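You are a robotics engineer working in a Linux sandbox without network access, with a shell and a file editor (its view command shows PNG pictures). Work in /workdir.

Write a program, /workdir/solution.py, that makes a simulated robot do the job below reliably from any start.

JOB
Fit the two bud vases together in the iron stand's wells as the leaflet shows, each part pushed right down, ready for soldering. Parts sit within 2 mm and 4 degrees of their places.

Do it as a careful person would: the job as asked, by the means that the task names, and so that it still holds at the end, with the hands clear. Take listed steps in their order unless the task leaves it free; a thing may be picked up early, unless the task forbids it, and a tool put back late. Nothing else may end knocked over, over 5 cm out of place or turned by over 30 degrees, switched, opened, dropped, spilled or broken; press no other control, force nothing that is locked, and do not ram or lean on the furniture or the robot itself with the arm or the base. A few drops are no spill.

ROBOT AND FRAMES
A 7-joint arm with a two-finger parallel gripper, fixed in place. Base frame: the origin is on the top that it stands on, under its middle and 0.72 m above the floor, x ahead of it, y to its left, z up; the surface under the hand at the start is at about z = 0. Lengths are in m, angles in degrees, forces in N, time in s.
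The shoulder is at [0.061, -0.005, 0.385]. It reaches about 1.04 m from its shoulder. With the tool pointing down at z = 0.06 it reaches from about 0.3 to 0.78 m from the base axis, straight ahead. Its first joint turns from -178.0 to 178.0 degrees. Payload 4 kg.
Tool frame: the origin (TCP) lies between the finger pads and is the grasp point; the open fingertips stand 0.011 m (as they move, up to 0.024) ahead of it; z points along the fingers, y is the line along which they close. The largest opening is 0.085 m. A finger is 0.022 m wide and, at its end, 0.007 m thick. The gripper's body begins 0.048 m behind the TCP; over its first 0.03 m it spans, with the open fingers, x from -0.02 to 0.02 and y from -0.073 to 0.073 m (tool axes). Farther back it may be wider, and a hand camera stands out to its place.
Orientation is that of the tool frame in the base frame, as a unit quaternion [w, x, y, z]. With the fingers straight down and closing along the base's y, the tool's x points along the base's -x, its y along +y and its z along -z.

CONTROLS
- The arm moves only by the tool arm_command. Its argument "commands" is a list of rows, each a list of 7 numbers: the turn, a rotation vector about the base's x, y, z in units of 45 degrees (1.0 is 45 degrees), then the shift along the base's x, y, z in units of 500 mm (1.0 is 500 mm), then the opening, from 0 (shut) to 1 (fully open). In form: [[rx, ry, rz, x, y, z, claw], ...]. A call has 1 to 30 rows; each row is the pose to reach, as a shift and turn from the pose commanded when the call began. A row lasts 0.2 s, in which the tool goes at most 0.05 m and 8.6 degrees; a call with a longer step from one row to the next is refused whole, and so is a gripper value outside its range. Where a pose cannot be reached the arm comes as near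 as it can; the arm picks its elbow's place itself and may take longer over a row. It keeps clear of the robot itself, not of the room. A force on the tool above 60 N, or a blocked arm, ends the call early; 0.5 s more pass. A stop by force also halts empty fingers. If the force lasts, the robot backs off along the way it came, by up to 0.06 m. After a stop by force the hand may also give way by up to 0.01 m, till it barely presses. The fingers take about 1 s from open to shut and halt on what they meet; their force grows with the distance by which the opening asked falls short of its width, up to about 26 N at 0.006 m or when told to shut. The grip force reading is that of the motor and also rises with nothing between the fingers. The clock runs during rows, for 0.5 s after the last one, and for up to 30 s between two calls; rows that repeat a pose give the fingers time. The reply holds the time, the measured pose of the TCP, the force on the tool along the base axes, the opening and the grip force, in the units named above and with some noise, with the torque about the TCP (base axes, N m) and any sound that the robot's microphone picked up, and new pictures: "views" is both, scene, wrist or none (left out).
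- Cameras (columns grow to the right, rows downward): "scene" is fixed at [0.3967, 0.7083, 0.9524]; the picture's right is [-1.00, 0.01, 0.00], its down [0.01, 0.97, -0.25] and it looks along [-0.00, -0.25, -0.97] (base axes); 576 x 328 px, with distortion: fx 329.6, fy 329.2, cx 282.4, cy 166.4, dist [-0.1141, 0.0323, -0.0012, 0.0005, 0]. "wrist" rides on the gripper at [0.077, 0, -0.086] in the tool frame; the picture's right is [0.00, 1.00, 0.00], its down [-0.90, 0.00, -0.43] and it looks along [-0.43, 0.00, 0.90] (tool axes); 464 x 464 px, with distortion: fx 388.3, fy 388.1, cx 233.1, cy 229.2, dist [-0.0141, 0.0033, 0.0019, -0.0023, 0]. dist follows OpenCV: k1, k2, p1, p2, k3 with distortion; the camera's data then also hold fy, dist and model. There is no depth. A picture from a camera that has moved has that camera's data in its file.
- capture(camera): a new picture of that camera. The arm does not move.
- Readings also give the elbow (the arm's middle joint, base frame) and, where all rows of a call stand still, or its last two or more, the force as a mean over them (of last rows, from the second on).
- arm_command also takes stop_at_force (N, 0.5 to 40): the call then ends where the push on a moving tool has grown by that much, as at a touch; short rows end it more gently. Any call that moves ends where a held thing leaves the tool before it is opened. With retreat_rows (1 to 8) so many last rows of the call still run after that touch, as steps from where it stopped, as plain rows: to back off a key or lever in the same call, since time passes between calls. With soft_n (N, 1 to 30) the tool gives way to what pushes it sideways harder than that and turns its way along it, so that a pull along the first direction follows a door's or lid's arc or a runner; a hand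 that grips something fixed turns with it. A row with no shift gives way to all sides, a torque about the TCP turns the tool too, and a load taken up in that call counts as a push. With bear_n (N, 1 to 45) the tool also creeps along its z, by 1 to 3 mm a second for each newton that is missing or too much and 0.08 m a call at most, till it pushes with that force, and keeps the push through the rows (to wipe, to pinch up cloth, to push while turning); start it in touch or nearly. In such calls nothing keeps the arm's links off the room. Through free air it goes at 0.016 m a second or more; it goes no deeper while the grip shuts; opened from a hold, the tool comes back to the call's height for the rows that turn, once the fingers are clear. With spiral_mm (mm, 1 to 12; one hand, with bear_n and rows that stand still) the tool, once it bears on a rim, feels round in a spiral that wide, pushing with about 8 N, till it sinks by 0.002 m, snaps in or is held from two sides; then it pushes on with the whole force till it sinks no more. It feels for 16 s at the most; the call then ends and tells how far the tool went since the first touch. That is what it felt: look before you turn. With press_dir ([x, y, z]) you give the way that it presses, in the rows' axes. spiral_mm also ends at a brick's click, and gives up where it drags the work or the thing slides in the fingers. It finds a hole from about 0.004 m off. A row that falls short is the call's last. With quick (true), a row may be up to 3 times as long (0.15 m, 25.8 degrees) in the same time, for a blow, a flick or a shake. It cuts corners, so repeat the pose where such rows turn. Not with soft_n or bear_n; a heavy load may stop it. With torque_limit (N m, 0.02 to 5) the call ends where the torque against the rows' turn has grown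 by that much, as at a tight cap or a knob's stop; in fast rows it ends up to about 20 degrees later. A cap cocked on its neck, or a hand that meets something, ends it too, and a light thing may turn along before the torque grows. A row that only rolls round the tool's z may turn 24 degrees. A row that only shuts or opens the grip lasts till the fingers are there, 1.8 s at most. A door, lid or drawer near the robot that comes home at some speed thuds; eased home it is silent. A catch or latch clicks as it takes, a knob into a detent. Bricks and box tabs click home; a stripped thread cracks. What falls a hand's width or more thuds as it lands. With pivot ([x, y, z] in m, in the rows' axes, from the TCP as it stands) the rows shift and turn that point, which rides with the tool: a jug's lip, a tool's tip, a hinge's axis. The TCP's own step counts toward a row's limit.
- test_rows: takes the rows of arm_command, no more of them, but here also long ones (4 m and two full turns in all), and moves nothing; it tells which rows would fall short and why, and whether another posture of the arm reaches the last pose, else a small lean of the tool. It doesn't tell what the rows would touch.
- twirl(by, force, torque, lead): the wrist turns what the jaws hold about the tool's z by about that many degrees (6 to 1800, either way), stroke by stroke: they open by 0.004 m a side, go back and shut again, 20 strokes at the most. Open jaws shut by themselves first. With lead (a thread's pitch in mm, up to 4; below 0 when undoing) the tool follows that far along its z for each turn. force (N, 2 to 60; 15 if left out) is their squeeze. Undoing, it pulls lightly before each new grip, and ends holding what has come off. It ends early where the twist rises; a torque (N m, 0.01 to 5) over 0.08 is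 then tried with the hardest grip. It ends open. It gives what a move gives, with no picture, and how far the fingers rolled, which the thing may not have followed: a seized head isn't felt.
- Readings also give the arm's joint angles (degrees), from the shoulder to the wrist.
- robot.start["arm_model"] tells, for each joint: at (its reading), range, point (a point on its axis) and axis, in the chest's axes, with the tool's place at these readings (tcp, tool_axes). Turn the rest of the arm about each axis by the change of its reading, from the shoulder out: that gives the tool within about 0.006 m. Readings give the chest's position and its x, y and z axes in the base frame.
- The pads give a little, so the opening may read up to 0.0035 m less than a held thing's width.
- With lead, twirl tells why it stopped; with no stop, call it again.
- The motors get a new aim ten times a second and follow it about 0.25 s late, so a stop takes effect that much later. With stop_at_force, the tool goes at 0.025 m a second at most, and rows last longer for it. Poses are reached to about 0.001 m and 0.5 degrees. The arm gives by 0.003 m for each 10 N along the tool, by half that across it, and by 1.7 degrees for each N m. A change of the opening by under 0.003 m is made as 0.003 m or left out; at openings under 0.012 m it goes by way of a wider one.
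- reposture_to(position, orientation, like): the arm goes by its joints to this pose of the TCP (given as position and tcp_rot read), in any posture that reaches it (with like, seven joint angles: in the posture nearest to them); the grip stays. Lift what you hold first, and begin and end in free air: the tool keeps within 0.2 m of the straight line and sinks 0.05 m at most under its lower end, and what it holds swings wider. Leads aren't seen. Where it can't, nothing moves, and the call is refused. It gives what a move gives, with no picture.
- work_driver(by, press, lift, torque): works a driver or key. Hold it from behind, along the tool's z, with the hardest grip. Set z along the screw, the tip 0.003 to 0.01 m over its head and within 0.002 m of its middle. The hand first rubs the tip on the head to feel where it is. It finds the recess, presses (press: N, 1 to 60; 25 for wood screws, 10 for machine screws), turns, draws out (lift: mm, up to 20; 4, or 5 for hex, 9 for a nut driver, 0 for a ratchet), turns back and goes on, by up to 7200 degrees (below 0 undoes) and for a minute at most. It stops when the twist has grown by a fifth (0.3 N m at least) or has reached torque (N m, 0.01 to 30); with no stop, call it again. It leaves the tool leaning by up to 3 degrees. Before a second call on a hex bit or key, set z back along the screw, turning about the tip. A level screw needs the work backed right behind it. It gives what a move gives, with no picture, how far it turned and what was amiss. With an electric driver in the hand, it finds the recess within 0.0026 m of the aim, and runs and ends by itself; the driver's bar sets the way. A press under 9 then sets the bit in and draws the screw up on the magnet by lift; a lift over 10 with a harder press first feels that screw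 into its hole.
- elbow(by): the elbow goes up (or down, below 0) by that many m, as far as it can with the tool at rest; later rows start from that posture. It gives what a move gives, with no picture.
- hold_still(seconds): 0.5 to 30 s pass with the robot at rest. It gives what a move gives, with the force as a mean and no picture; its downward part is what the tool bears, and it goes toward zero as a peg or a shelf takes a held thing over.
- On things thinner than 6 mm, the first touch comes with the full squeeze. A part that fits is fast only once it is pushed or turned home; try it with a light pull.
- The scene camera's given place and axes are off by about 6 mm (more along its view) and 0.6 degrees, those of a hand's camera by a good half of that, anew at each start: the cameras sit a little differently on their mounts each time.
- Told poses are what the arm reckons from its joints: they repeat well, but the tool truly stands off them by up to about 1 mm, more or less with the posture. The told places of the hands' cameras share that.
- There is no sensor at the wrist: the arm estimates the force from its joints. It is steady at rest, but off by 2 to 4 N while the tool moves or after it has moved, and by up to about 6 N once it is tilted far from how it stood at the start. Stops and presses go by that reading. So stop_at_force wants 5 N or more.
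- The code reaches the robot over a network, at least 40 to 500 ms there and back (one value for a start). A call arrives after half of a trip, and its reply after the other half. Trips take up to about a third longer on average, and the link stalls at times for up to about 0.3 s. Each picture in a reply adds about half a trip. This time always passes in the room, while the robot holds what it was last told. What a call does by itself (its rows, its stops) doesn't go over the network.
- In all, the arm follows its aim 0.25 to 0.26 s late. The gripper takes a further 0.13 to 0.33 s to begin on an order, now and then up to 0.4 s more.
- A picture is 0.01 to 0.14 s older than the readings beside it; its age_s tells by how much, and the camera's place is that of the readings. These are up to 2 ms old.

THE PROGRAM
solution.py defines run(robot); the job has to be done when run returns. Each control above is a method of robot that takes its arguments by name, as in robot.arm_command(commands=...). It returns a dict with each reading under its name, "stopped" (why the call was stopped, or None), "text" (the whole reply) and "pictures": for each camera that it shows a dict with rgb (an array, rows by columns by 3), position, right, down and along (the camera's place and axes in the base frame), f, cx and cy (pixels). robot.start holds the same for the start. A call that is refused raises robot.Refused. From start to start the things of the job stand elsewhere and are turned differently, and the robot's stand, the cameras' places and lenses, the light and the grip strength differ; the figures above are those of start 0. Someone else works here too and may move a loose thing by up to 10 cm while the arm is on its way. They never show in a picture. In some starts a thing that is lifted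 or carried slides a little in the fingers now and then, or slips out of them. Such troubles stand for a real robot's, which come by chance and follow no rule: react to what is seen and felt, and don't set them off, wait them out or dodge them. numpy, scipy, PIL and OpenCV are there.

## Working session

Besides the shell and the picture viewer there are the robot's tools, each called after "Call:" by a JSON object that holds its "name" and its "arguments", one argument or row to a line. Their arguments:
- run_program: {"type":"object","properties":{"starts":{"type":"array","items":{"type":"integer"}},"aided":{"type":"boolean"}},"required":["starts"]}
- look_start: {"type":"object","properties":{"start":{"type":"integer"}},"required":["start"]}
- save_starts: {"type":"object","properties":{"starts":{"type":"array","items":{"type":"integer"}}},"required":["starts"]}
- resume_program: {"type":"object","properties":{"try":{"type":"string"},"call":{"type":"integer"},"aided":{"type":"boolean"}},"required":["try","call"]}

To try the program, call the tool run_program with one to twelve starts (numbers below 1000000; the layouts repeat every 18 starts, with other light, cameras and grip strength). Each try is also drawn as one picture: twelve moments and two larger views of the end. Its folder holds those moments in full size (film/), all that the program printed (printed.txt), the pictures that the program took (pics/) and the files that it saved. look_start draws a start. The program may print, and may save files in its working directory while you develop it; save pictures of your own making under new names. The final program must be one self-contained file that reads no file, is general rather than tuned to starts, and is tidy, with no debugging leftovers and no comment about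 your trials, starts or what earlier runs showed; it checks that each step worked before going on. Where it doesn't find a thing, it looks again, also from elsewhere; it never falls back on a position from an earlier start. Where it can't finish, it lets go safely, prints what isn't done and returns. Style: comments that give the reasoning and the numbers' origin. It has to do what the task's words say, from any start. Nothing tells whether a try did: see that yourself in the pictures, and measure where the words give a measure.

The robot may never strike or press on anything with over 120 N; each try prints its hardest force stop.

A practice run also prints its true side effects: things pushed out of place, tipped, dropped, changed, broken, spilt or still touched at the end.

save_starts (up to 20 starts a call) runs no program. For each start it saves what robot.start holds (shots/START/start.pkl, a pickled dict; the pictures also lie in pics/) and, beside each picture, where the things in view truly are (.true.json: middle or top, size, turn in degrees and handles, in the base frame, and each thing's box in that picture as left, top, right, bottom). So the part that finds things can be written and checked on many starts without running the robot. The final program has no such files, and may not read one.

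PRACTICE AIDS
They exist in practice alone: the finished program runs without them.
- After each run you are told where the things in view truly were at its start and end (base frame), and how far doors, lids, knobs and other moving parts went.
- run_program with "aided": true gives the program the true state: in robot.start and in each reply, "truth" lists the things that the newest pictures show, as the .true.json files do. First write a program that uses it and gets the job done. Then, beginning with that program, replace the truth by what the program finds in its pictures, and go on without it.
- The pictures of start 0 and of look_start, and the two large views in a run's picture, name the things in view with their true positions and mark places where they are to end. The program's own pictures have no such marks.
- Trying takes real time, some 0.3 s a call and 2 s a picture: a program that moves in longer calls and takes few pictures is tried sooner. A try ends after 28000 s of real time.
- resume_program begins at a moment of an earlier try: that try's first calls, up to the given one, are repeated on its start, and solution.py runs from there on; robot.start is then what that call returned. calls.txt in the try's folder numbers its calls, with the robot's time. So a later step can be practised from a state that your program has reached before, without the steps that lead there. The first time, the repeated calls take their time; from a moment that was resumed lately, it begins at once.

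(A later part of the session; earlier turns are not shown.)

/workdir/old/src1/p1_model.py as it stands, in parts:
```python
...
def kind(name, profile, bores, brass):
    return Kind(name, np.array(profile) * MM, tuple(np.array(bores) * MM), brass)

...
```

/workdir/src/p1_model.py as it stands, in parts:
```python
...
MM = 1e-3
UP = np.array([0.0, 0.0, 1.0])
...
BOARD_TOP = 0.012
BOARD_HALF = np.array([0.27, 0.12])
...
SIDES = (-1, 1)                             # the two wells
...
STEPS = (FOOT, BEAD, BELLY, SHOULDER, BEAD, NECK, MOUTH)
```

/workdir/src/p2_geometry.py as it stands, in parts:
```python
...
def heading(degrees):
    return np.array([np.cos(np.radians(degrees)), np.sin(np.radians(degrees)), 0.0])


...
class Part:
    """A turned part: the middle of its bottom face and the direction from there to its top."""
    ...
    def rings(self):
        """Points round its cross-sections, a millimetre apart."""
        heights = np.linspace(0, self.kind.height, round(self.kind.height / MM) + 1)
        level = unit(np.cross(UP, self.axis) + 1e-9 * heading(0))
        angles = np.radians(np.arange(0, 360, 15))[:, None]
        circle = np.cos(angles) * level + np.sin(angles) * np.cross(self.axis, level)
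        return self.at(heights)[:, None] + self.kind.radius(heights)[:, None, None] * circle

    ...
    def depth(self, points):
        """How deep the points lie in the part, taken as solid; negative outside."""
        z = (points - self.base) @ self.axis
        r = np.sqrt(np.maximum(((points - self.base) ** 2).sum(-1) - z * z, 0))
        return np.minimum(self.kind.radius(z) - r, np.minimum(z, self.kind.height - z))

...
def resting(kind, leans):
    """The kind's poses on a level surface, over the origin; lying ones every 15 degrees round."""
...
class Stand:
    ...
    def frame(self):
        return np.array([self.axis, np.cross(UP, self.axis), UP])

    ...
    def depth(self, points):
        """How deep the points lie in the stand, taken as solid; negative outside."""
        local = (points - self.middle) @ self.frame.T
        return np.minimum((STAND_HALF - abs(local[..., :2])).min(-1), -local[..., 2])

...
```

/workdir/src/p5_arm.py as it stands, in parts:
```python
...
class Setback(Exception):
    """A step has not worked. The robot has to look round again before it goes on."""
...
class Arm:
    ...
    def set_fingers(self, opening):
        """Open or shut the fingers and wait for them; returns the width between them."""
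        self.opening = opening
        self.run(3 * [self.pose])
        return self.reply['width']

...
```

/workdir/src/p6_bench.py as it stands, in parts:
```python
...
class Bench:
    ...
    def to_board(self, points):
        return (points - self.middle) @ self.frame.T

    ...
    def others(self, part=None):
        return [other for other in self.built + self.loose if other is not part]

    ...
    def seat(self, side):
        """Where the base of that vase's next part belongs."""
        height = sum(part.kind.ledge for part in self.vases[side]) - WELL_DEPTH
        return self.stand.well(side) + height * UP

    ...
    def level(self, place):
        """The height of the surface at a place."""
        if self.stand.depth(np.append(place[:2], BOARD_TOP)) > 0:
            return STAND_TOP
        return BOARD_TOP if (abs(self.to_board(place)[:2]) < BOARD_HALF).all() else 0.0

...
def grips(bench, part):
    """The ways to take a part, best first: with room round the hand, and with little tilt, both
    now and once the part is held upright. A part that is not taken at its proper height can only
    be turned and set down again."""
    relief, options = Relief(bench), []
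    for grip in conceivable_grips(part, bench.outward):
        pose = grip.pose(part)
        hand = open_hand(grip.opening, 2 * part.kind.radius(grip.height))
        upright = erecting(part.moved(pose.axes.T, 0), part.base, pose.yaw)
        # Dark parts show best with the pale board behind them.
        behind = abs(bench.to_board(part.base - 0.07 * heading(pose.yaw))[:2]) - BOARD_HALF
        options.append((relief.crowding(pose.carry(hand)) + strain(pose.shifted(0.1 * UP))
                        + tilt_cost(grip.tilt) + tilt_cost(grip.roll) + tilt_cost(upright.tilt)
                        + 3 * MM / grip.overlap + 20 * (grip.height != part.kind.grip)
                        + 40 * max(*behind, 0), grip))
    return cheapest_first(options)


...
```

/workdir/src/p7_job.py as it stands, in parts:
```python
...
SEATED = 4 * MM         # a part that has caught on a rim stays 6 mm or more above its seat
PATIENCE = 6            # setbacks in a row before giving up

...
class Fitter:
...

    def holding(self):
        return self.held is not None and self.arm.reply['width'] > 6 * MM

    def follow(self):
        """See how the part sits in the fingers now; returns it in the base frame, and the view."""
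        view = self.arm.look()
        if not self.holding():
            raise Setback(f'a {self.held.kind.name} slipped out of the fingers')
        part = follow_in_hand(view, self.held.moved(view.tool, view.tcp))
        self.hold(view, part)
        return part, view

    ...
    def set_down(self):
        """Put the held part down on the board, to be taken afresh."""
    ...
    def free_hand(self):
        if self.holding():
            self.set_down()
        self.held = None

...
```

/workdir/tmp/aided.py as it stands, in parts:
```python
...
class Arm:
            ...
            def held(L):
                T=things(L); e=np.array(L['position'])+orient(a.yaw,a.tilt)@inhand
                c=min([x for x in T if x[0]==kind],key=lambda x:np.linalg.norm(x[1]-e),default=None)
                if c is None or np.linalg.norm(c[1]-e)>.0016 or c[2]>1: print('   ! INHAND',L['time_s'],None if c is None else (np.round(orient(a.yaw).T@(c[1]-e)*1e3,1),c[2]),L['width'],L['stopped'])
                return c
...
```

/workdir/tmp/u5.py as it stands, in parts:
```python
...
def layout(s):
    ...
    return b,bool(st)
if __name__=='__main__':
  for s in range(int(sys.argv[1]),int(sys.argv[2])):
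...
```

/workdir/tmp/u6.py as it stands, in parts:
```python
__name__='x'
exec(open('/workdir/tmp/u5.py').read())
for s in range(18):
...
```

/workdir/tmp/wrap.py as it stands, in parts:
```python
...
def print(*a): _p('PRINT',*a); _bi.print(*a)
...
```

```bash
cd /workdir && cut -c1-260 runs/015_start1/dbg.txt | head -120
```

```text
 361.4 #7 stock True 1s bea 0.82 [207 -91  17] | mou 0.79 [214 103  26] | mou 0.74 [-208   67   26] | sho 0.68 [ 135 -106   36] | sho 0.66 [-122  -85   36] | bel 0.70 [-16 -55  34] lean 77 | bea 0.59 [-36 -84  17] | nec 0.76 [74 94 34] | nec 0.71 [-235  -93   
 361.4 #8 == belly [-16. -55.  34.] lean 77 h 71 yaw 103 tilt 20 roll -20 ov 5.0 open 80 crowd 5.0
 369.6 #10   confirm moved [ 0.5  0.  -0.6] like 0.71 err [-0.9 -0.2 -0.3] tilt 78
 369.6 #11 == belly [-16. -55.  34.] lean 78 h 71 yaw -77 tilt -40 roll 20 ov 3.2 open 80 crowd 10.0
 384.8 #15   confirm moved [-0.7 -0.6  0. ] like 0.73 err [ 0.7 -0.3 -0.2] tilt 78
 389.0 #18   confirm moved [-0.1  0.1  0. ] like 0.76 err [ 0.5 -0.2 -0.2] tilt 78
 392.1 #20   width 0.0533 32.0
 392.8 #21   held [ 0.2  0.1 16.6] lean 77.8 like 0.77 err [ 0.   0.3 -0.2] tilt 78 z 24.8 F [-3.7, -3.9, -2.0]
 395.7 #24   ! stopped stopped in row 5: the held thing left the tool; the commanded pose is  [ -0.2   0.  -63.7] [-1.6, -0.8, -4.3] {}
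 395.7 #24 PRINT Setback: the arm stopped in row 5: the held thing left the tool; the commanded pose is now the measured one.
 417.6 #31   touch False base z 8.8 [-2.0, -0.9, -1.4]
 420.9 #33   ! set down [206.5 578.3 133.4] 165 37
 437.3 #41 stock True 32s bea 0.81 [207 -91  17] | mou 0.79 [214 103  26] | mou 0.72 [-209   67   26] | sho 0.68 [ 134 -106   36] | sho 0.66 [-123  -85   36] | bel 0.67 [-16 -73  34] lean 77 | nec 0.78 [74 94 34] | bea 0.56 [-42 -90  17] | nec 0.71 [-236  -93 
 437.3 #42 == belly [-16. -73.  34.] lean 77 h 71 yaw -46 tilt -20 roll -10 ov 11.0 open 80 crowd 5.0
 472.3 #44   confirm moved [-0.2 -0.7 -0.2] like 0.74 err [-0.2 -1.  -0. ] tilt 77
 472.3 #45 == belly [-16. -73.  34.] lean 77 h 71 yaw -47 tilt -20 roll -10 ov 5.0 open 80 crowd 2.5
 478.2 #48   confirm moved [0.2 0.2 0.2] like 0.68 err [-0.1 -1.   0. ] tilt 77
 482.1 #51   confirm moved [-0.2 -0.2  0. ] like 0.68 err [-0.3 -1.1  0.2] tilt 77
 484.9 #53   width 0.0533 32.7
 485.7 #54   held [-0.2  0.1 15.3] lean 77.6 like 0.72 err [-0.1 -0.6  0.2] tilt 77 z 25.1 F [-0.5, -1.7, -1.7]
 498.7 #60   held [-0.3  0.1 15.4] lean 0.3 like 0.79 err [-1.4 -0.4  0.9] tilt 0 z 167.0 F [-3.9, -2.5, -4.0]
 498.7 #60   aim 1 [0. 0. 0.] seat z 65.7 yaw 90 tilt 57.6 roll -0.4
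 505.9 #63   held [-0.2  0.1 15.4] lean 0.3 like 0.76 err [-0.2 -0.2  1.3] tilt 0 z 89.3 F [-3.5, -2.0, -6.5]
 512.2 #65   touch True base z 67.2 [-2.9, -2.1, -2.6]
 515.3 #68   held [-0.3  0.1 15.3] lean 0.2 like 0.76 err [-0.3 -0.6  1.1] tilt 0 z 67.2 F [-3.2, -1.4, -2.2]
 531.5 #74   done belly 1 est off [-0.3  0. ] like 0.73 ('true off', array([-0.3,  0.3]), 'z', 0.066, 'tilt', 0) [-0.1  0.1]
 531.5 #75 == shoulder [-123.  -85.   36.] lean 0 h 40 yaw -60 tilt 0 roll 0 ov 8.0 open 31 crowd 2.5
 537.2 #77   confirm moved [-0.4  0.8 -0. ] like 0.79 err [-0.4 -0.1  0. ] tilt 0
 537.2 #78 == shoulder [-122.  -84.   36.] lean 0 h 40 yaw -60 tilt 0 roll 0 ov 8.0 open 31 crowd 2.5
 541.9 #81   confirm moved [-0.4  0.1  0. ] like 0.78 err [-0.8 -0.1  0. ] tilt 0
 545.9 #84   confirm moved [0.1 0.  0. ] like 0.74 err [-0.7 -0.1  0. ] tilt 0
 548.6 #86   width 0.0127 33.0
 549.4 #87   held [ 0.   0.2 16.1] lean 0.0 like 0.66 err [-0.7 -0.5  0. ] tilt 0 z 12.0 F [1.1, -0.8, 0.3]
 560.0 #93   held [ 0.9  0.2 14.9] lean 0.9 like 0.72 err [-0.5 -0.5  1.3] tilt 0 z 211.7 F [-0.8, -4.0, -2.1]
 560.0 #93   aim -1 [0. 0. 0.] seat z 143.7 yaw 90 tilt 0.3 roll -0.2
 565.3 #96   held [ 1.   0.2 14.7] lean 0.2 like 0.70 err [-0.8 -0.2  1.7] tilt 1 z 165.9 F [-1.1, -3.4, -0.9]
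 569.9 #98   touch True base z 145.4 [0.0, -2.9, 0.3]
 573.0 #101   held [ 1.3  0.2 14.5] lean 0.3 like 0.66 err [ 0.2 -0.   1.3] tilt 0 z 145.5 F [0.6, -3.2, -0.5]
 580.1 #106   done shoulder -1 est off [ 0.3 -0.3] like 0.58 ('true off', array([ 0.1, -0. ]), 'z', 0.144, 'tilt', 0) [-0.1  0.1]
 580.1 #107 == shoulder [ 134. -106.   36.] lean 0 h 40 yaw 90 tilt 0 roll 0 ov 8.0 open 31 crowd 2.5
 586.0 #109   confirm moved [1.2 0.6 0. ] like 0.62 err [-1.  -0.8  0. ] tilt 0
 586.0 #110 == shoulder [ 134. -105.   36.] lean 0 h 40 yaw 90 tilt 0 roll 0 ov 8.0 open 31 crowd 2.5
 590.7 #113   confirm moved [-0.2 -0.   0. ] like 0.64 err [-0.9 -0.7  0. ] tilt 0
 594.7 #116   confirm moved [ 0.4 -0.   0. ] like 0.63 err [-1.2 -0.9  0. ] tilt 0
 597.6 #118   width 0.0127 32.6
 598.4 #119   held [-0.4  0.2 16.3] lean 0.0 like 0.60 err [-1.2 -0.8  0. ] tilt 0 z 12.0 F [-0.3, -3.0, -0.5]
 601.7 #123   ! stopped stopped in row 1: the held thing left the tool; the commanded pose is  [-112.3  -35.8  -98.4] [-0.9, -3.1, -1.0] {}
 601.7 #123 PRINT Setback: the arm stopped in row 1: the held thing left the tool; the commanded pose is now the measured one.
 615.5 #130 stock True 2s bea 0.86 [207 -91  17] | bea 0.79 [-42 -90  17] | mou 0.77 [214 104  26] | sho 0.75 [136 -70  36] | mou 0.72 [-209   67   26] | nec 0.78 [73 94 34] | nec 0.72 [-236  -93   34]
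 615.5 #131 == shoulder [136. -70.  36.] lean 0 h 40 yaw 50 tilt 0 roll 0 ov 8.0 open 31 crowd 2.5
 623.9 #133   confirm moved [0.7 0.3 0. ] like 0.64 err [-0.4 -1.1  0. ] tilt 0
 623.9 #134 == shoulder [136. -70.  36.] lean 0 h 40 yaw 50 tilt 0 roll 0 ov 8.0 open 31 crowd 2.5
 628.5 #137   confirm moved [-0.  -0.1  0. ] like 0.67 err [-0.5 -1.1  0. ] tilt 0
 632.8 #140   confirm moved [-0.2 -0.   0. ] like 0.70 err [-0.5 -0.9  0. ] tilt 0
 635.5 #142   width 0.0127 33.0
 636.3 #143   held [-0.   0.1 16.2] lean 0.0 like 0.72 err [-0.6 -0.7  0. ] tilt 0 z 12.0 F [-1.6, -2.1, -2.2]
 646.5 #149   held [ 0.7  0.2 15.1] lean 0.8 like 0.76 err [ 0.9 -0.3  1.4] tilt 0 z 211.8 F [-0.1, -3.8, 0.1]
 646.5 #149   aim 1 [0. 0. 0.] seat z 143.7 yaw -90 tilt 0.0 roll 0.2
 651.6 #152   held [ 0.7  0.2 15.1] lean 0.0 like 0.74 err [ 0.9 -0.8  1.2] tilt 1 z 165.2 F [0.4, -1.5, -0.2]
 656.2 #154   touch True base z 145.2 [-0.9, -2.4, 2.2]
 659.3 #157   held [ 1.   0.2 14.9] lean 0.3 like 0.67 err [ 1.1 -0.4  1.3] tilt 0 z 145.4 F [0.3, -0.9, -1.0]
 665.8 #162   done shoulder 1 est off [-0.2  0.2] like 0.72 ('true off', array([-0.3,  0.3]), 'z', 0.144, 'tilt', 0) [-0.1  0.1]
 665.8 #163 == bead [-42. -90.  17.] lean 0 h 5 yaw 130 tilt 0 roll 0 ov 3.0 open 46 crowd 2.5
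 677.3 #166   confirm moved [0.9 0.9 0. ] like 0.63 err [-1.1 -0.   0. ] tilt 0
 677.3 #167 == bead [-43. -89.  17.] lean 0 h 5 yaw 130 tilt 0 roll 0 ov 3.0 open 46 crowd 2.5
 683.0 #170   confirm moved [ 0.4 -0.2  0. ] like 0.62 err [-1.6  0.2  0. ] tilt 0
 687.0 #173   confirm moved [0.3 0.2 0. ] like 0.66 err [-1.8 -0.   0. ] tilt 0
 689.9 #175   width 0.0267 32.6
 690.7 #176   held [-0.2  0.1 20.4] lean 0.0 like 0.71 err [-1.8  0.2  0. ] tilt 0 z 12.0 F [-2.4, -0.7, -1.1]
 698.2 #181   held [ 0.   0.1 20.3] lean 0.4 like 0.82 err [-1.2  0.1  0.3] tilt 0 z 251.4 F [0.2, -3.8, -1.4]
 698.2 #181   aim -1 [0. 0. 0.] seat z 172.7 yaw 90 tilt -0.1 roll -0.0
 703.0 #184   held [-0.   0.1 20.4] lean 0.2 like 0.74 err [-1.7  0.1 -0.3] tilt 1 z 206.7 F [0.2, -1.4, -1.7]
 709.4 #186   touch True base z 173.2 [0.4, -3.7, 0.7]
 712.5 #189   held [ 0.2  0.1 20.1] lean 0.7 like 0.73 err [-1.5 -0.5  0.3] tilt 0 z 173.5 F [-0.4, -2.1, 1.0]
 719.4 #194   done bead -1 est off [0.2 0. ] like 0.72 ('true off', array([-0.9,  1. ]), 'z', 0.173, 'tilt', 0) [-0.1  0.1]
 719.4 #195 == bead [207. -91.  17.] lean 0 h 5 yaw 50 tilt 0 roll 0 ov 3.0 open 46 crowd 2.5
 725.6 #197   confirm moved [0.9 0.1 0. ] like 0.65 err [-0.8 -0.8  0. ] tilt 0
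 725.6 #198 == bead [206. -90.  17.] lean 0 h 5 yaw 50 tilt 0 roll 0 ov 3.0 open 46 crowd 2.5
 731.3 #201   confirm moved [-0.1  0.   0. ] like 0.62 err [-0.7 -0.7  0. ] tilt 0
 735.6 #204   confirm moved [ 0.1 -0.   0. ] like 0.72 err [-0.8 -0.8  0. ] tilt 0
 738.2 #206   width 0.0264 33.5
 739.0 #207   held [-0.1  0.1 20.6] lean 0.0 like 0.74 err [-0.8 -0.5  0. ] tilt 0 z 12.0 F [0.6, -2.5, -0.2]
 741.8 #210   ! stopped stopped in row 4: the held thing left the tool; the commanded pose is  [ 0.  -0.1  0.9] [0.5, -2.0, -1.1] {}
 741.8 #210 PRINT Setback: the arm stopped in row 4: the held thing left the tool; the commanded pose is now the measured one.
 757.0 #218 stock True 2s bea 0.84 [206 -91  17] | mou 0.79 [214 104  26] | mou 0.73 [-209   67   26] | nec 0.77 [74 94 34] | nec 0.72 [-236  -93   34]
 757.0 #219 == bead [206. -91.  17.] lean 0 h 5 yaw 50 tilt 0 roll 0 ov 3.0 open 46 crowd 2.5
 765.0 #221   confirm moved [ 0.8 -0.1  0. ] like 0.62 err [-0.2 -1.   0. ] tilt 0
 765.0 #222 == bead [206. -90.  17.] lean 0 h 5 yaw 50 tilt 0 roll 0 ov 3.0 open 46 crowd 2.5
 770.7 #225   confirm moved [0.  0.4 0. ] like 0.61 err [ 0.2 -1.1  0. ] tilt 0
 774.8 #228   confirm moved [-0.1 -0.5  0. ] like 0.71 err [-0.4 -0.9  0. ] tilt 0
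 777.6 #230   width 0.026 32.7
 778.4 #231   held [-0.6  0.1 20.2] lean 0.0 like 0.74 err [-0.4 -1.   0. ] tilt 0 z 12.0 F [-1.2, -2.1, -2.4]
 788.4 #237   held [-0.6  0.1 20.1] lean 0.6 like 0.88 err [-0.2 -0.3 -0.4] tilt 0 z 251.7 F [-0.6, -2.9, -2.7]
 788.4 #237   aim 1 [0. 0. 0.] seat z 172.7 yaw -90 tilt -0.1 roll 0.3
 793.6 #240   held [-0.3  0.1 19.9] lean 0.3 like 0.86 err [ 0.4 -0.3  0.2] tilt 0 z 207.2 F [-1.1, -2.9, -1.5]
 799.9 #242   touch True base z 173.2 [-2.6, -3.4, 0.5]
 803.0 #245   held [-0.6  0.1 19.9] lean 1.1 like 0.76 err [-0.2  0.5 -0. ] tilt 0 z 173.2 F [-0.6, -4.3, -1.8]
 809.3 #250   done bead 1 est off [-0.1  0.3] like 0.70 ('true off', array([-0.3,  0.3]), 'z', 0.173, 'tilt', 0) [-0.1  0.1]
 809.3 #251 == neck [74. 94. 34.] lean 0 h 35 yaw 10 tilt 0 roll 0 ov 20.0 open 40 crowd 2.5
 816.2 #253   confirm moved [-0.  -0.4  0. ] like 0.71 err [-0.5 -1.1  0. ] tilt 0
 816.2 #254 == neck [73. 94. 34.] lean 0 h 35 yaw 0 tilt 0 roll 0 ov 20.0 open 40 crowd 2.5
 821.5 #257   confirm moved [-0.2  0.2  0. ] like 0.78 err [-0.3 -0.9  0. ] tilt 0
 825.8 #260   confirm moved [-0.  -0.1  0. ] like 0.79 err [-0.4 -1.   0. ] tilt 0
 828.4 #262   width 0.0205 33.1
 829.2 #263   held [0.2 0.1 3.7] lean 0.0 like 0.71 err [-0.5 -0.9  0. ] tilt 0 z 12.0 F [0.3, -1.5, -2.7]
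 837.3 #268   held [1.2 0.1 2.4] lean 0.4 like 0.73 err [-0.5 -0.   0.9] tilt 0 z 253.0 F [-0.7, -5.2, -1.2]
 837.3 #268   aim -1 [0. 0. 0.] seat z 182.7 yaw 90 tilt -0.0 roll 0.2
 842.5 #271   held [1.2 0.  2.4] lean 0.2 like 0.72 err [-0.  -0.1  1.1] tilt 1 z 206.2 F [-1.3, -3.1, -1.4]
 847.5 #273   touch True base z 184.2 [-0.8, -0.8, -0.4]
 850.6 #276   held [1.3 0.1 2.4] lean 0.5 like 0.73 err [-0.2  0.6  1.2] tilt 0 z 184.2 F [-1.0, -1.5, -2.0]
 858.4 #281   done neck -1 est off [0.3 0. ] like 0.58 ('true off', array([0.1, 1. ]), 'z', 0.183, 'tilt', 0) [-0.1  0.1]
 858.4 #282 == neck [-236.  -93.   34.] lean 0 h 35 yaw -70 tilt 0 roll 0 ov 20.0 open 40 crowd 2.5
 867.7 #285   confirm moved [-0.2  1.3  0. ] like 0.77 err [-0.1 -0.5  0. ] tilt 0
 867.7 #286 == neck [-235.  -92.   34.] lean 0 h 35 yaw -70 tilt 0 roll 0 ov 20.0 open 40 crowd 2.5
 873.0 #289   confirm moved [ 0.1 -0.   0. ] like 0.79 err [ 0.  -0.4  0. ] tilt 0
 877.3 #292   confirm moved [-0.1  0.1  0. ] like 0.76 err [-0.1 -0.4  0. ] tilt 0
 880.0 #294   width 0.0205 33.0
 880.8 #295   held [-0.   0.1  3.6] lean 0.0 like 0.75 err [-0.2 -0.8  0. ] tilt 0 z 12.0 F [1.2, -2.3, -2.0]
 889.5 #300   held [0.5 0.1 2.9] lean 0.1 like 0.76 err [ 0.6 -0.5  1.2] tilt 0 z 252.3 F [0.5, -3.4, -2.7]
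 889.5 #300   aim 1 [0. 0. 0.] seat z 182.7 yaw -90 tilt 0.2 roll 0.1
```

View /workdir/runs/015_start1/film.png

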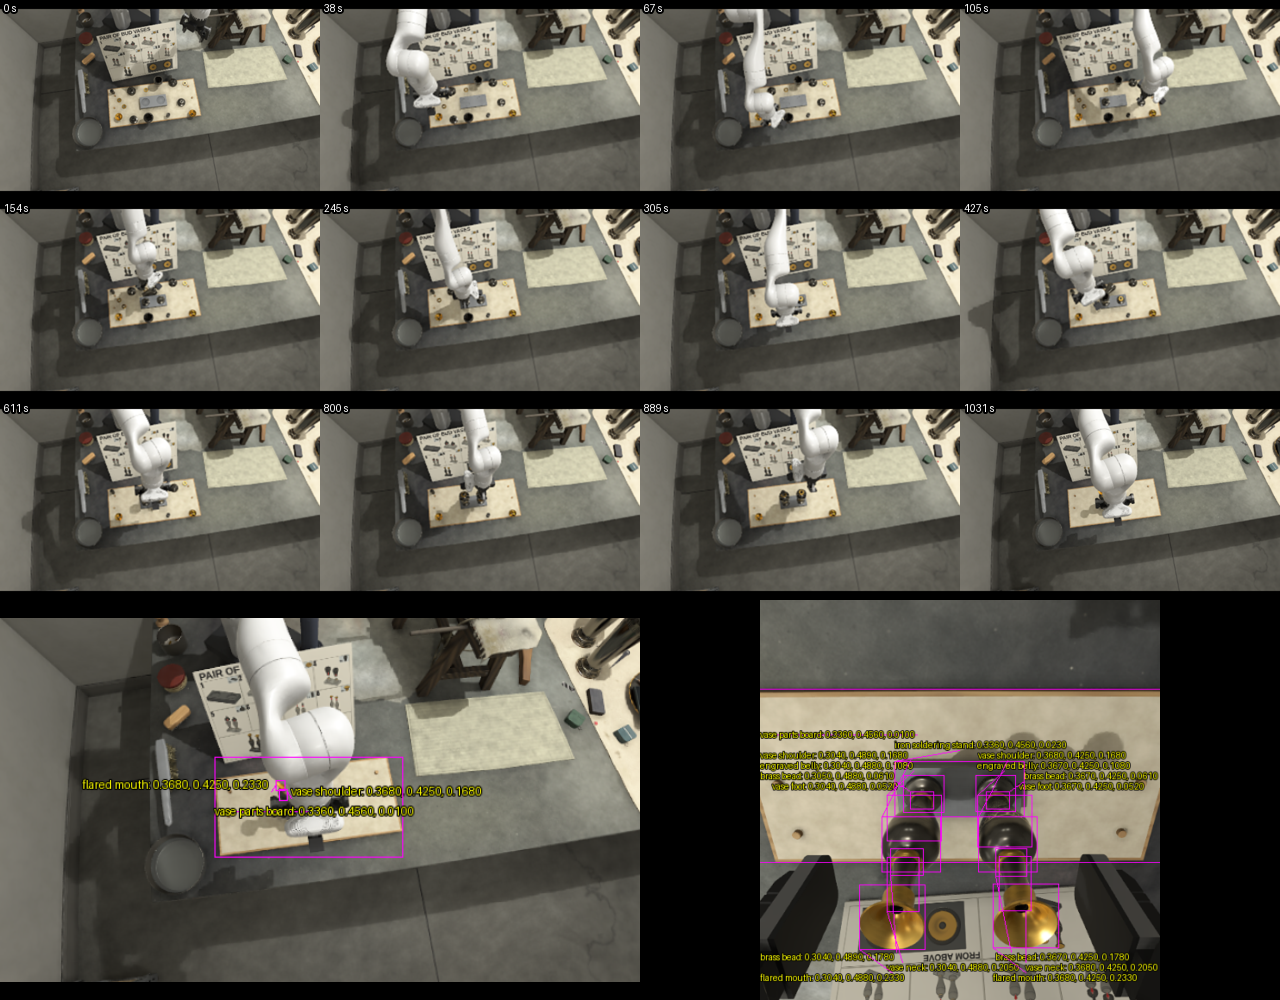

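```bash
cd /workdir && sed -n 214,232p runs/015_start1/calls.txt; python3 - <<'E'
exec(open('/workdir/tmp/dev.py').read())
L=pickle.load(open('/workdir/runs/015_start1/log.pkl','rb'))
for t,l,s in L[:20]: print(l['time_s'],l['width'],l['grasp_force'],s['stack'][-4:])
E
ls runs/015_start1/pics | head -30
```

```text
214 392.1 s arm_command
215 392.8 s arm_command
216 394.2 s arm_command
217 394.3 s test_rows
218 395.7 s arm_command
219 396.5 s test_rows
220 397.7 s arm_command
221 403.1 s arm_command
222 408.4 s arm_command
223 409.4 s arm_command
224 414.8 s arm_command
225 417.6 s arm_command
226 419.7 s arm_command
227 420.9 s arm_command
228 421.8 s arm_command
229 427.1 s arm_command
230 428.9 s arm_command
231 429.7 s arm_command
232 432.7 s arm_command
353.7 0.0853 0.1 ['survey', 'look_at', 'look_from', 'new']
357.6 0.0853 0.1 ['survey', 'look_at', 'look_from', 'new']
361.4 0.0853 0.1 ['survey', 'look_at', 'look_from', 'new']
369.6 0.0803 0.1 ['build', 'pick', 'look_from', 'new']
384.8 0.0803 0.1 ['run', 'build', 'pick', 'new']
389.0 0.0803 0.0 ['run', 'build', 'pick', 'new']
392.8 0.0533 32.1 ['run', 'build', 'pick', 'new']
429.7 0.0853 0.1 ['survey', 'look_at', 'look_from', 'new']
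433.5 0.0853 0.2 ['survey', 'look_at', 'look_from', 'new']
437.3 0.0853 0.0 ['survey', 'look_at', 'look_from', 'new']
472.3 0.0803 0.1 ['build', 'pick', 'look_from', 'new']
478.2 0.0803 0.2 ['run', 'build', 'pick', 'new']
482.1 0.0803 0.1 ['run', 'build', 'pick', 'new']
485.7 0.0533 32.3 ['run', 'build', 'pick', 'new']
498.7 0.0533 32.8 ['fit', 'bring', 'follow', 'new']
505.9 0.0533 32.0 ['build', 'fit', 'follow', 'new']
515.3 0.0533 31.9 ['build', 'fit', 'follow', 'new']
531.5 0.0853 0.0 ['new', 'inspect', 'look_from', 'new']
537.2 0.0307 0.1 ['build', 'pick', 'look_from', 'new']
541.9 0.0307 0.1 ['run', 'build', 'pick', 'new']
229_wrist.json
229_wrist.png
232_wrist.json
232_wrist.png
234_wrist.json
234_wrist.png
237_wrist.json
237_wrist.png
240_wrist.json
240_wrist.png
246_wrist.json
246_wrist.png
249_wrist.json
249_wrist.png
252_wrist.json
252_wrist.png
270_wrist.json
270_wrist.png
272_wrist.json
272_wrist.png
274_wrist.json
274_wrist.png
278_wrist.json
278_wrist.png
282_wrist.json
282_wrist.png
285_wrist.json
285_wrist.png
288_wrist.json
288_wrist.png
```

```bash
cd /workdir && python3 - <<'E'
p='src/p7_job.py'; s=open(p).read()
s=s.replace('''    def holding(self):
        return self.held is not None and self.arm.reply['width'] > 6 * MM

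''','')
s=s.replace("        if not self.holding():\n            raise Setback(f'a {self.held.kind.name} slipped","        if view.width < EMPTY:\n            raise Setback(f'a {self.held.kind.name} slipped")
s=s.replace('''        if self.holding():
            self.set_down()''','''        if self.held and self.arm.set_fingers(0) > EMPTY:
            self.set_down()''')
s=s.replace('''PATIENCE = 6 ''','''EMPTY = 6 * MM          # shut fingers hold nothing below this; the thinnest spigot is twice as wide
PATIENCE = 6 ''')
open(p,'w').write(s)
p='src/p6_bench.py'; s=open(p).read()
s=s.replace("+ 3 * MM / grip.overlap","+ 15 * MM / grip.overlap")
open(p,'w').write(s)
E
cat > tmp/mc.py <<'E'
exec(open('/workdir/tmp/u5.py').read().split("if __name__")[0])
rng=np.random.default_rng(int(sys.argv[1])); N=int(sys.argv[2]); LAY={s:layout(s)[0] for s in range(18)}
LAY={s:b for s,b in LAY.items() if len(b.loose)>=12}
import copy
def clash(a,b): return max(a.depth(b.rings.reshape(-1,3)).max(),b.depth(a.rings.reshape(-1,3)).max())>0
res=Counter()
for it in range(N):
    s=rng.choice(list(LAY)); b=copy.copy(LAY[s]); b.loose=list(b.loose); b.vases={-1:[],1:[]}
    part=b.loose[rng.integers(len(b.loose))]; kind=part.kind
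    step=rng.choice([i for i,k in enumerate(STEPS) if k is kind]); b.loose.remove(part)
    n=2*step+1
    for i in range(n):
        k=STEPS[i//2]; side=SIDES[i%2]; c=[p for p in b.loose if p.kind is k]
        if c: b.loose.remove(c[rng.integers(len(c))])
        b.vases[side].append(Part(k,b.seat(side),UP))
    fallen=rng.random()<0.6
    lean=kind.leans[0] if fallen else 0
    T=resting(kind,(lean,)); t=T[rng.integers(len(T))]
    d=heading(rng.uniform(0,360)); dist=rng.uniform(.03,.10); new=None
    for x in np.arange(dist,-0.05,-0.002):      # pushed until it meets something
        pl=part.middle*[1,1,0]+x*d
        q=replace(t,base=t.base+pl+UP*min(b.level(pl),BOARD_TOP))
        if b.to_board(q.rings.reshape(-1,3))[:,1].min()<-0.14: continue
        if b.stand.depth(q.rings.reshape(-1,3)).max()>0 or any(clash(q,o) for o in b.others()): continue
        if q.bottom<0.005 and (abs(b.to_board(q.rings.reshape(-1,3))[:,:2])<BOARD_HALF).all(1).any(): continue
        new=q; break
    if new is None: continue
    b.loose.append(new); G=grips(b,new); tag='ok'
    if G and G[0].height!=kind.grip: tag='regrip'
    moved=0
    while not G:
        near=[o for o in sorted(b.loose,key=lambda o:np.linalg.norm(o.middle-new.middle)) if o is not new and np.linalg.norm(o.middle-new.middle)<.1]
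        o=next((o for o in near if grips(b,o)),None)
        if o is None: tag='FAIL'; break
        b.loose.remove(o); moved+=1; G=grips(b,new); tag='moved%d'%moved
    res[kind.name,fallen,tag]+=1
    if tag!='ok': print(tag,s,kind.name,n,'lean',lean,np.round(b.to_board(new.middle)*1e3),np.round(b.frame@new.axis,1),G and (round(G[0].height*1e3),G[0].tilt,G[0].roll,round(G[0].overlap*1e3,1)),flush=True)
for k in sorted(res): print(k,res[k])
E
(python3 tmp/mc.py 1 200 > tmp/o1.txt 2>&1 &) ; python3 tmp/mc.py 2 200 > tmp/o2.txt 2>&1; sleep 20; cat tmp/o1.txt tmp/o2.txt
```

```text
regrip 3 foot 1 lean 120 [-144.  167.   16.] [ 0.6  0.6 -0.5] (7, 10, 0, 11.0)
regrip 12 foot 1 lean 120 [36. 61. 28.] [ 0.  -0.9 -0.5] (7, -40, 0, 11.0)
regrip 5 shoulder 7 lean 120 [204. -33.  29.] [ 0.9  0.  -0.5] (7, -40, 0, 11.0)
regrip 5 foot 1 lean 120 [119.  88.  28.] [-0.4  0.7 -0.5] (7, 30, 10, np.float64(10.5))
regrip 13 foot 1 lean 120 [112.   6.  28.] [ 0.6 -0.6 -0.5] (7, -20, -10, 5.0)
regrip 2 foot 1 lean 120 [192.  82.  28.] [ 0.6 -0.6 -0.5] (7, -40, 0, 11.0)
regrip 14 foot 1 lean 120 [216.  82.  28.] [-0.   0.9 -0.5] (7, 20, 20, np.float64(3.8))
regrip 9 shoulder 7 lean 120 [213. -33.  29.] [-0.7 -0.4 -0.5] (7, -50, 0, 11.0)
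FAIL 14 bead 9 lean 90 [ -3. -49.  26.] [ 1.  -0.3  0. ] []
regrip 8 foot 1 lean 120 [-132.  162.   16.] [-0.4 -0.7 -0.5] (7, -50, 0, 11.0)
regrip 12 foot 1 lean 120 [ 92. 119.  28.] [-0.6  0.6 -0.5] (7, 30, 10, np.float64(10.5))
regrip 0 shoulder 7 lean 120 [-86. -68.  29.] [ 0.4 -0.8 -0.5] (7, -20, 20, np.float64(3.8))
regrip 14 shoulder 7 lean 120 [245. -89.  29.] [ 0.8  0.2 -0.5] (7, -30, 0, 11.0)
FAIL 8 shoulder 7 lean 120 [ 310. -119.   17.] [ 0.8 -0.4 -0.5] []
moved1 17 bead 3 lean 90 [180. -35.  26.] [-0.3 -1.   0. ] (5, -20, 0, np.float64(8.1))
FAIL 8 bead 9 lean 90 [-38.  72.  26.] [1. 0. 0.] []
regrip 6 shoulder 7 lean 120 [213. -20.  29.] [ 0.8 -0.2 -0.5] (7, -30, 0, 11.0)
regrip 5 neck 11 lean 90 [  18. -105.   23.] [1.  0.3 0. ] (7, 0, -10, np.float64(4.6))
regrip 7 shoulder 7 lean 120 [-188.   89.   29.] [ 0.8  0.2 -0.5] (7, -60, 0, 11.0)
FAIL 17 bead 3 lean 0 [ 290. -108.    5.] [0. 0. 1.] []
FAIL 17 bead 3 lean 90 [ 7. 49. 26.] [1.  0.3 0. ] []
regrip 3 neck 11 lean 90 [  88. -105.   23.] [-1.  -0.3  0. ] (7, 10, 10, np.float64(1.4))
regrip 10 shoulder 7 lean 120 [ 96. -55.  29.] [ 0.   0.9 -0.5] (7, 0, -10, 11.0)
regrip 10 foot 1 lean 120 [-71.  53.  28.] [ 0.6 -0.6 -0.5] (7, -40, 0, 5.0)
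FAIL 1 neck 11 lean 90 [-300. -124.   11.] [ 0.9 -0.5  0. ] []
regrip 7 shoulder 7 lean 120 [-158.   74.   29.] [-0.2  0.8 -0.5] (7, 20, 0, 11.0)
moved1 9 bead 3 lean 0 [206. -20.  17.] [0. 0. 1.] (5, 0, 0, np.float64(3.0))
regrip 3 shoulder 7 lean 120 [124. -72.  29.] [-0.8 -0.2 -0.5] (7, -10, 10, 11.0)
regrip 9 shoulder 7 lean 120 [ 161. -118.   29.] [-0.4 -0.8 -0.5] (7, -10, 10, 11.0)
FAIL 17 bead 3 lean 90 [-27.  47.  26.] [ 0.9 -0.5  0. ] []
regrip 9 shoulder 7 lean 120 [ 144. -114.   29.] [ 0.6 -0.6 -0.5] (7, -20, -20, np.float64(3.8))
regrip 13 foot 1 lean 120 [128.  79.  28.] [ 0.2  0.8 -0.5] (7, 20, 0, 11.0)
regrip 14 foot 1 lean 120 [146. 118.  28.] [ 0.8  0.2 -0.5] (7, 20, -10, 11.0)
regrip 1 foot 1 lean 120 [166. -56.  28.] [ 0.4 -0.8 -0.5] (7, -30, -10, np.float64(10.5))
regrip 6 foot 1 lean 120 [251. 156.  16.] [-0.6 -0.6 -0.5] (7, -60, 10, 5.0)
FAIL 14 bead 9 lean 0 [-19. -67.  17.] [0. 0. 1.] []
regrip 17 foot 1 lean 120 [-176.  171.   16.] [-0.2  0.8 -0.5] (7, 10, 0, 11.0)
regrip 2 foot 1 lean 120 [ 40. -59.  28.] [ 0.9  0.  -0.5] (7, 10, -10, 5.0)
regrip 9 foot 1 lean 120 [-72. 119.  28.] [-0.4  0.7 -0.5] (7, 30, 0, 11.0)
regrip 5 foot 1 lean 120 [193.  93.  28.] [ 0.  -0.9 -0.5] (7, -30, 20, np.float64(2.1))
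regrip 15 foot 1 lean 120 [-97.  86.  28.] [ 0.2  0.8 -0.5] (7, 20, 0, 11.0)
regrip 5 shoulder 7 lean 120 [-191.  -19.   29.] [ 0.6 -0.6 -0.5] (7, -40, 0, 11.0)
FAIL 16 shoulder 7 lean 120 [ 25. -71.  29.] [ 0.9 -0.  -0.5] []
regrip 3 shoulder 7 lean 120 [-103.  -58.   29.] [-0.8 -0.2 -0.5] (7, -50, 0, 11.0)
FAIL 17 bead 9 lean 0 [-28.  49.  17.] [0. 0. 1.] []
regrip 14 shoulder 7 lean 120 [243. -25.  29.] [ 0.6 -0.6 -0.5] (7, -40, 0, 11.0)
moved2 3 bead 3 lean 90 [-238.   18.   26.] [-0.9 -0.5  0. ] (5, 30, 0, np.float64(6.8))
FAIL 17 bead 3 lean 90 [ 1. 42. 26.] [-0.3 -1.   0. ] []
regrip 10 foot 1 lean 120 [-29.  94.  28.] [ 0.2 -0.8 -0.5] (7, -30, 20, np.float64(2.1))
regrip 16 foot 1 lean 120 [77. 82. 28.] [ 0.9 -0.  -0.5] (7, 30, 0, 5.0)
FAIL 8 bead 9 lean 0 [-17. -49.  17.] [0. 0. 1.] []
regrip 10 neck 11 lean 90 [290.  42.  11.] [-0.5  0.9  0. ] (7, -10, 0, 5.0)
regrip 14 shoulder 7 lean 120 [139. -10.  29.] [-0.6  0.6 -0.5] (7, -10, 0, 11.0)
regrip 12 foot 1 lean 120 [148. 120.  28.] [-0.2  0.8 -0.5] (7, 10, 10, 11.0)
regrip 10 shoulder 7 lean 120 [-144.   12.   29.] [-0.2 -0.8 -0.5] (7, -40, 10, np.float64(10.4))
('bead', False, 'FAIL') 4
('bead', False, 'moved1') 1
('bead', False, 'ok') 16
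('bead', True, 'FAIL') 5
('bead', True, 'moved1') 1
('bead', True, 'moved2') 1
('bead', True, 'ok') 16
('belly', False, 'ok') 12
('belly', True, 'ok') 14
('foot', False, 'ok') 10
('foot', True, 'regrip') 21
('mouth', False, 'ok') 12
('mouth', True, 'ok') 16
('neck', False, 'ok') 19
('neck', True, 'FAIL') 1
('neck', True, 'ok') 16
('neck', True, 'regrip') 3
('shoulder', False, 'ok') 14
('shoulder', True, 'FAIL') 2
('shoulder', True, 'regrip') 16
FAIL 17 bead 9 lean 90 [-8. 48. 26.] [1. 0. 0.] []
FAIL 3 bead 9 lean 90 [ 8. 51. 26.] [-1.   0.3  0. ] []
regrip 8 foot 1 lean 120 [111.   7.  28.] [ 0.8 -0.2 -0.5] (7, -40, -10, np.float64(9.8))
regrip 8 foot 1 lean 120 [-184.  174.   16.] [ 0.4  0.8 -0.5] (7, 20, 0, 11.0)
regrip 10 shoulder 7 lean 120 [-246.  -51.   29.] [-0.7 -0.4 -0.5] (7, -20, 0, 11.0)
regrip 9 foot 1 lean 120 [97. 62. 28.] [ 0.   0.9 -0.5] (7, 30, 0, 5.0)
regrip 16 shoulder 7 lean 120 [-258.  -23.   29.] [-0.7 -0.4 -0.5] (7, -40, -10, 5.0)
regrip 2 neck 11 lean 90 [-100.    6.   23.] [0.9 0.5 0. ] (7, 0, -10, np.float64(4.0))
regrip 16 shoulder 7 lean 120 [-122. -113.   29.] [ 0.8 -0.4 -0.5] (7, 10, 10, 5.0)
regrip 6 foot 1 lean 120 [-203.   50.   28.] [ 0.6  0.6 -0.5] (7, -50, 10, 5.0)
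regrip 14 shoulder 7 lean 120 [-85. -99.  29.] [ 0.6 -0.6 -0.5] (7, -30, -10, 5.0)
FAIL 7 mouth 13 lean 69 [ -45. -115.   28.] [ 0.9 -0.2  0.4] []
regrip 10 shoulder 7 lean 120 [-268.    7.   29.] [-0.2  0.8 -0.5] (7, 30, 0, 11.0)
moved1 8 shoulder 7 lean 120 [190. -96.  29.] [ 0.  -0.9 -0.5] (7, -20, 0, 11.0)
regrip 9 shoulder 7 lean 120 [155. -14.  29.] [-0.8 -0.2 -0.5] (7, -30, -10, 11.0)
regrip 7 mouth 13 lean 69 [ -9. -60.  28.] [0.7 0.7 0.4] (14, -30, -10, np.float64(2.9))
FAIL 15 neck 11 lean 90 [-24.  48.  23.] [ 1.  -0.3  0. ] []
regrip 13 foot 1 lean 120 [138. -12.  28.] [-0.6  0.6 -0.5] (7, -60, 0, 5.0)
regrip 16 shoulder 7 lean 120 [-130.  -76.   29.] [ 0.8 -0.4 -0.5] (7, -40, 0, 11.0)
regrip 8 neck 11 lean 90 [ -88. -117.   23.] [ 0. -1.  0.] (22, 0, 10, np.float64(3.4))
regrip 8 foot 1 lean 120 [184.  36.  28.] [ 0.4  0.8 -0.5] (7, 20, 0, 11.0)
FAIL 16 bead 9 lean 90 [-99.  13.  26.] [0.7 0.7 0. ] []
FAIL 3 bead 9 lean 90 [34. 42. 26.] [-0.3 -1.   0. ] []
FAIL 7 bead 9 lean 0 [-91. -41.  17.] [0. 0. 1.] []
regrip 8 shoulder 7 lean 120 [ 232. -117.   29.] [ 0.4 -0.8 -0.5] (7, -10, 0, 5.0)
FAIL 15 bead 9 lean 90 [-35.  49.  26.] [1. 0. 0.] []
regrip 11 shoulder 7 lean 120 [200.  29.  29.] [-0.6  0.6 -0.5] (7, -40, 0, 11.0)
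regrip 4 shoulder 7 lean 120 [ 93. -53.  29.] [-0.4  0.8 -0.5] (7, 10, -20, np.float64(5.5))
moved1 9 bead 3 lean 90 [252.   5.  26.] [-1. -0.  0.] (5, -30, 0, np.float64(6.8))
regrip 0 foot 1 lean 120 [141. 119.  28.] [-0.   0.9 -0.5] (7, 10, 10, 11.0)
FAIL 13 bead 9 lean 90 [ -92. -131.   14.] [ 0. -1.  0.] []
regrip 15 foot 1 lean 120 [-101.   92.   28.] [-0.2 -0.8 -0.5] (7, -60, 10, np.float64(10.1))
regrip 7 shoulder 7 lean 120 [-155.   75.   29.] [-0.4  0.8 -0.5] (7, 30, 10, 11.0)
regrip 6 shoulder 7 lean 120 [-115.  -33.   29.] [-0.8  0.4 -0.5] (7, -60, -10, 5.0)
regrip 6 shoulder 7 lean 120 [-204.  -63.   29.] [ 0.8 -0.2 -0.5] (7, -50, 0, 5.0)
moved1 4 bead 3 lean 90 [-184.  -45.   26.] [ 1.  -0.3  0. ] (5, -40, 0, np.float64(5.7))
moved1 15 bead 3 lean 90 [99. 12. 26.] [ 0.9 -0.5  0. ] (5, -30, -10, np.float64(1.5))
FAIL 0 bead 3 lean 90 [-34.  44.  26.] [0.5 0.9 0. ] []
moved2 3 shoulder 7 lean 120 [ 84. -77.  29.] [ 0.8 -0.4 -0.5] (7, -30, 0, 5.0)
FAIL 2 neck 11 lean 0 [-90. -11.  34.] [0. 0. 1.] []
regrip 8 foot 1 lean 120 [-85. 117.  28.] [ 0.9 -0.  -0.5] (7, -40, 0, 11.0)
moved1 15 bead 9 lean 90 [-204.   47.   26.] [-0.5 -0.9  0. ] (5, -30, 0, np.float64(6.8))
regrip 7 foot 1 lean 120 [-104.   64.   28.] [-0.4  0.8 -0.5] (7, 30, 0, 11.0)
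moved1 0 bead 9 lean 90 [241.  67.  26.] [0. 1. 0.] (5, 10, 10, np.float64(3.7))
regrip 14 shoulder 7 lean 120 [159. -88.  29.] [-0.8 -0.2 -0.5] (7, -30, 10, 11.0)
FAIL 13 bead 9 lean 90 [-98.  12.  26.] [-0.7  0.7  0. ] []
regrip 2 neck 11 lean 90 [230.  73.  23.] [0.3 1.  0. ] (7, 0, 0, np.float64(8.5))
regrip 10 foot 1 lean 120 [111. 155.  16.] [ 0.6 -0.6 -0.5] (7, -60, 0, 11.0)
regrip 5 shoulder 7 lean 120 [-209.  -88.   29.] [-0.4  0.7 -0.5] (7, 30, 0, 11.0)
regrip 9 foot 1 lean 120 [127. 160.  16.] [ 0.8  0.2 -0.5] (7, 20, 0, 5.0)
regrip 11 shoulder 7 lean 120 [   9. -118.   29.] [-0.4 -0.7 -0.5] (7, -20, 20, np.float64(3.8))
('bead', False, 'FAIL') 1
('bead', False, 'ok') 28
('bead', True, 'FAIL') 8
('bead', True, 'moved1') 5
('bead', True, 'ok') 26
('belly', False, 'ok') 5
('belly', True, 'ok') 13
('foot', False, 'ok') 12
('foot', True, 'regrip') 12
('mouth', False, 'ok') 12
('mouth', True, 'FAIL') 1
('mouth', True, 'ok') 18
('mouth', True, 'regrip') 1
('neck', False, 'FAIL') 1
('neck', False, 'ok') 10
('neck', True, 'FAIL') 1
('neck', True, 'ok') 10
('neck', True, 'regrip') 3
('shoulder', False, 'ok') 13
('shoulder', True, 'moved1') 1
('shoulder', True, 'moved2') 1
('shoulder', True, 'ok') 1
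('shoulder', True, 'regrip') 16
```

```bash
cd /workdir && (python3 tmp/u5.py 0 9 > tmp/o1.txt 2>&1 &) ; python3 tmp/u5.py 9 18 > tmp/o2.txt 2>&1; sleep 8; cat tmp/o1.txt tmp/o2.txt; grep -E 'stock|PRINT' runs/012_start16/dbg.txt | cut -c1-420
```

```text
start 0 False 14 [0.336 0.456 0.   ] 45.0
    neck [-1. 75. 34.] yaw 10.0 tilt 10 open 40 crowd 2.5
start 1 False 14 [0.336 0.456 0.   ] 45.0
start 2 True 14 [0.51  0.135 0.   ] 0.0
    neck [-117.    5.   34.] yaw -40.0 tilt 10 open 40 crowd 5.0
start 3 True 14 [0.336 0.456 0.   ] 45.0
    neck [  47. -102.   34.] yaw 140.0 tilt -10 open 40 crowd 5.0
start 4 False 14 [0.324 0.456 0.   ] 45.0
    bead [ 44. -58.  17.] yaw 10.0 tilt 0 open 39 crowd 10.0
start 5 True 14 [0.56  0.085 0.   ] 0.0
    bead [-112.   24.   17.] yaw -60.0 tilt 10 open 46 crowd 5.0
    bead [115.   5.  17.] yaw 80.0 tilt 10 open 46 crowd 5.0
    neck [ 60. -67.  34.] yaw 120.0 tilt 10 open 33 crowd 10.0
start 6 False 14 [0.372 0.426 0.   ] 45.0
start 7 False 14 [0.342 0.45  0.   ] 45.0
start 8 True 14 [0.301 0.421 0.   ] 45.0
    bead [-114.  -11.   17.] yaw -50.0 tilt 10 open 46 crowd 5.0
    neck [-63. -60.  34.] yaw -120.0 tilt 20 open 33 crowd 25.0
start 9 False 14 [0.504 0.138 0.   ] 0.0
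start 10 False 14 [0.51  0.132 0.   ] 0.0
start 11 True 14 [0.336 0.456 0.   ] 45.0
    mouth [255.  99.  26.] yaw 60.0 tilt -10 open 62 crowd 2.5
start 12 True 14 [0.336 0.456 0.   ] 45.0
start 13 True 14 [0.51  0.135 0.   ] 0.0
start 14 False 14 [0.336 0.438 0.   ] 45.0
    neck [ 83. -66.  34.] yaw 130.0 tilt 10 open 40 crowd 5.0
start 15 True 14 [0.336 0.456 0.   ] 45.0
    neck [-21.  76.  34.] yaw 0.0 tilt 10 open 40 crowd 2.5
start 16 False 14 [0.324 0.462 0.   ] 45.0
start 17 True 14 [0.56  0.085 0.   ] 0.0
    bead [ 253. -108.   17.] yaw 30.0 tilt 0 open 46 crowd 10.0
    neck [-117.    1.   34.] yaw -80.0 tilt 10 open 40 crowd 5.0
  49.7 #20 stock False 33s mou 0.78 [ 102 -110   26] | mou 0.73 [-240   41   26] | bea 0.64 [-109   39   17] | foo 0.63 [26 79 36] | bea 0.62 [-55  84  17] | sho 0.61 [-45 -84  36] | foo 0.61 [106 105  36] | bea 0.59 [-176    5   17] | sho 0.59 [-166  -80   36] | bel 0.53 [-258  -45   55] | bel 0.46 [254 -86  55] | bea 0.45 [-176    7   26] lean 89 | nec 0.58 [235   5  34] | nec 0.56 [-148   87   34]
 108.1 #31 stock True 3s mou 0.76 [ 102 -109   26] | mou 0.73 [-240   41   26] | bea 0.68 [-55  84  17] | bea 0.64 [-176    5   17] | bea 0.64 [-110   39   17] | sho 0.63 [-166  -80   36] | foo 0.62 [26 79 36] | sho 0.62 [-45 -84  36] | foo 0.60 [106 105  36] | bea 0.56 [220  49  17] | bel 0.55 [-258  -45   55] | bel 0.46 [254 -88  55] | nec 0.64 [235   5  34] | nec 0.63 [-148   87   34]
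 123.3 #38 PRINT Setback: a foot is not where it was.
 138.9 #45 stock False 27s mou 0.76 [ 102 -109   26] | mou 0.75 [-240   41   26] | bea 0.65 [-109   40   17] | bea 0.63 [-55  85  17] | foo 0.61 [-4 75 36] | sho 0.61 [-46 -84  36] | foo 0.61 [106 105  36] | bea 0.60 [-176    5   17] | sho 0.59 [-165  -80   36] | bel 0.52 [-258  -45   55] | bel 0.46 [254 -86  54] | nec 0.58 [-148   87   34] | nec 0.58 [235   5  34] | bea 0.43 [-112   43   26] lean 90
 195.9 #56 stock True 3s mou 0.75 [ 102 -109   26] | mou 0.73 [-240   41   26] | bea 0.67 [-55  85  17] | bea 0.65 [-109   39   17] | bea 0.64 [-175    5   17] | foo 0.62 [-4 75 36] | sho 0.62 [-166  -80   36] | sho 0.61 [-46 -84  36] | foo 0.60 [106 105  36] | bel 0.54 [-258  -45   55] | bel 0.45 [254 -87  55] | bea 0.45 [216  50  17] | nec 0.64 [-148   87   34] | nec 0.64 [235   5  34]
 963.6 #503 PRINT Both vases are fitted.
```

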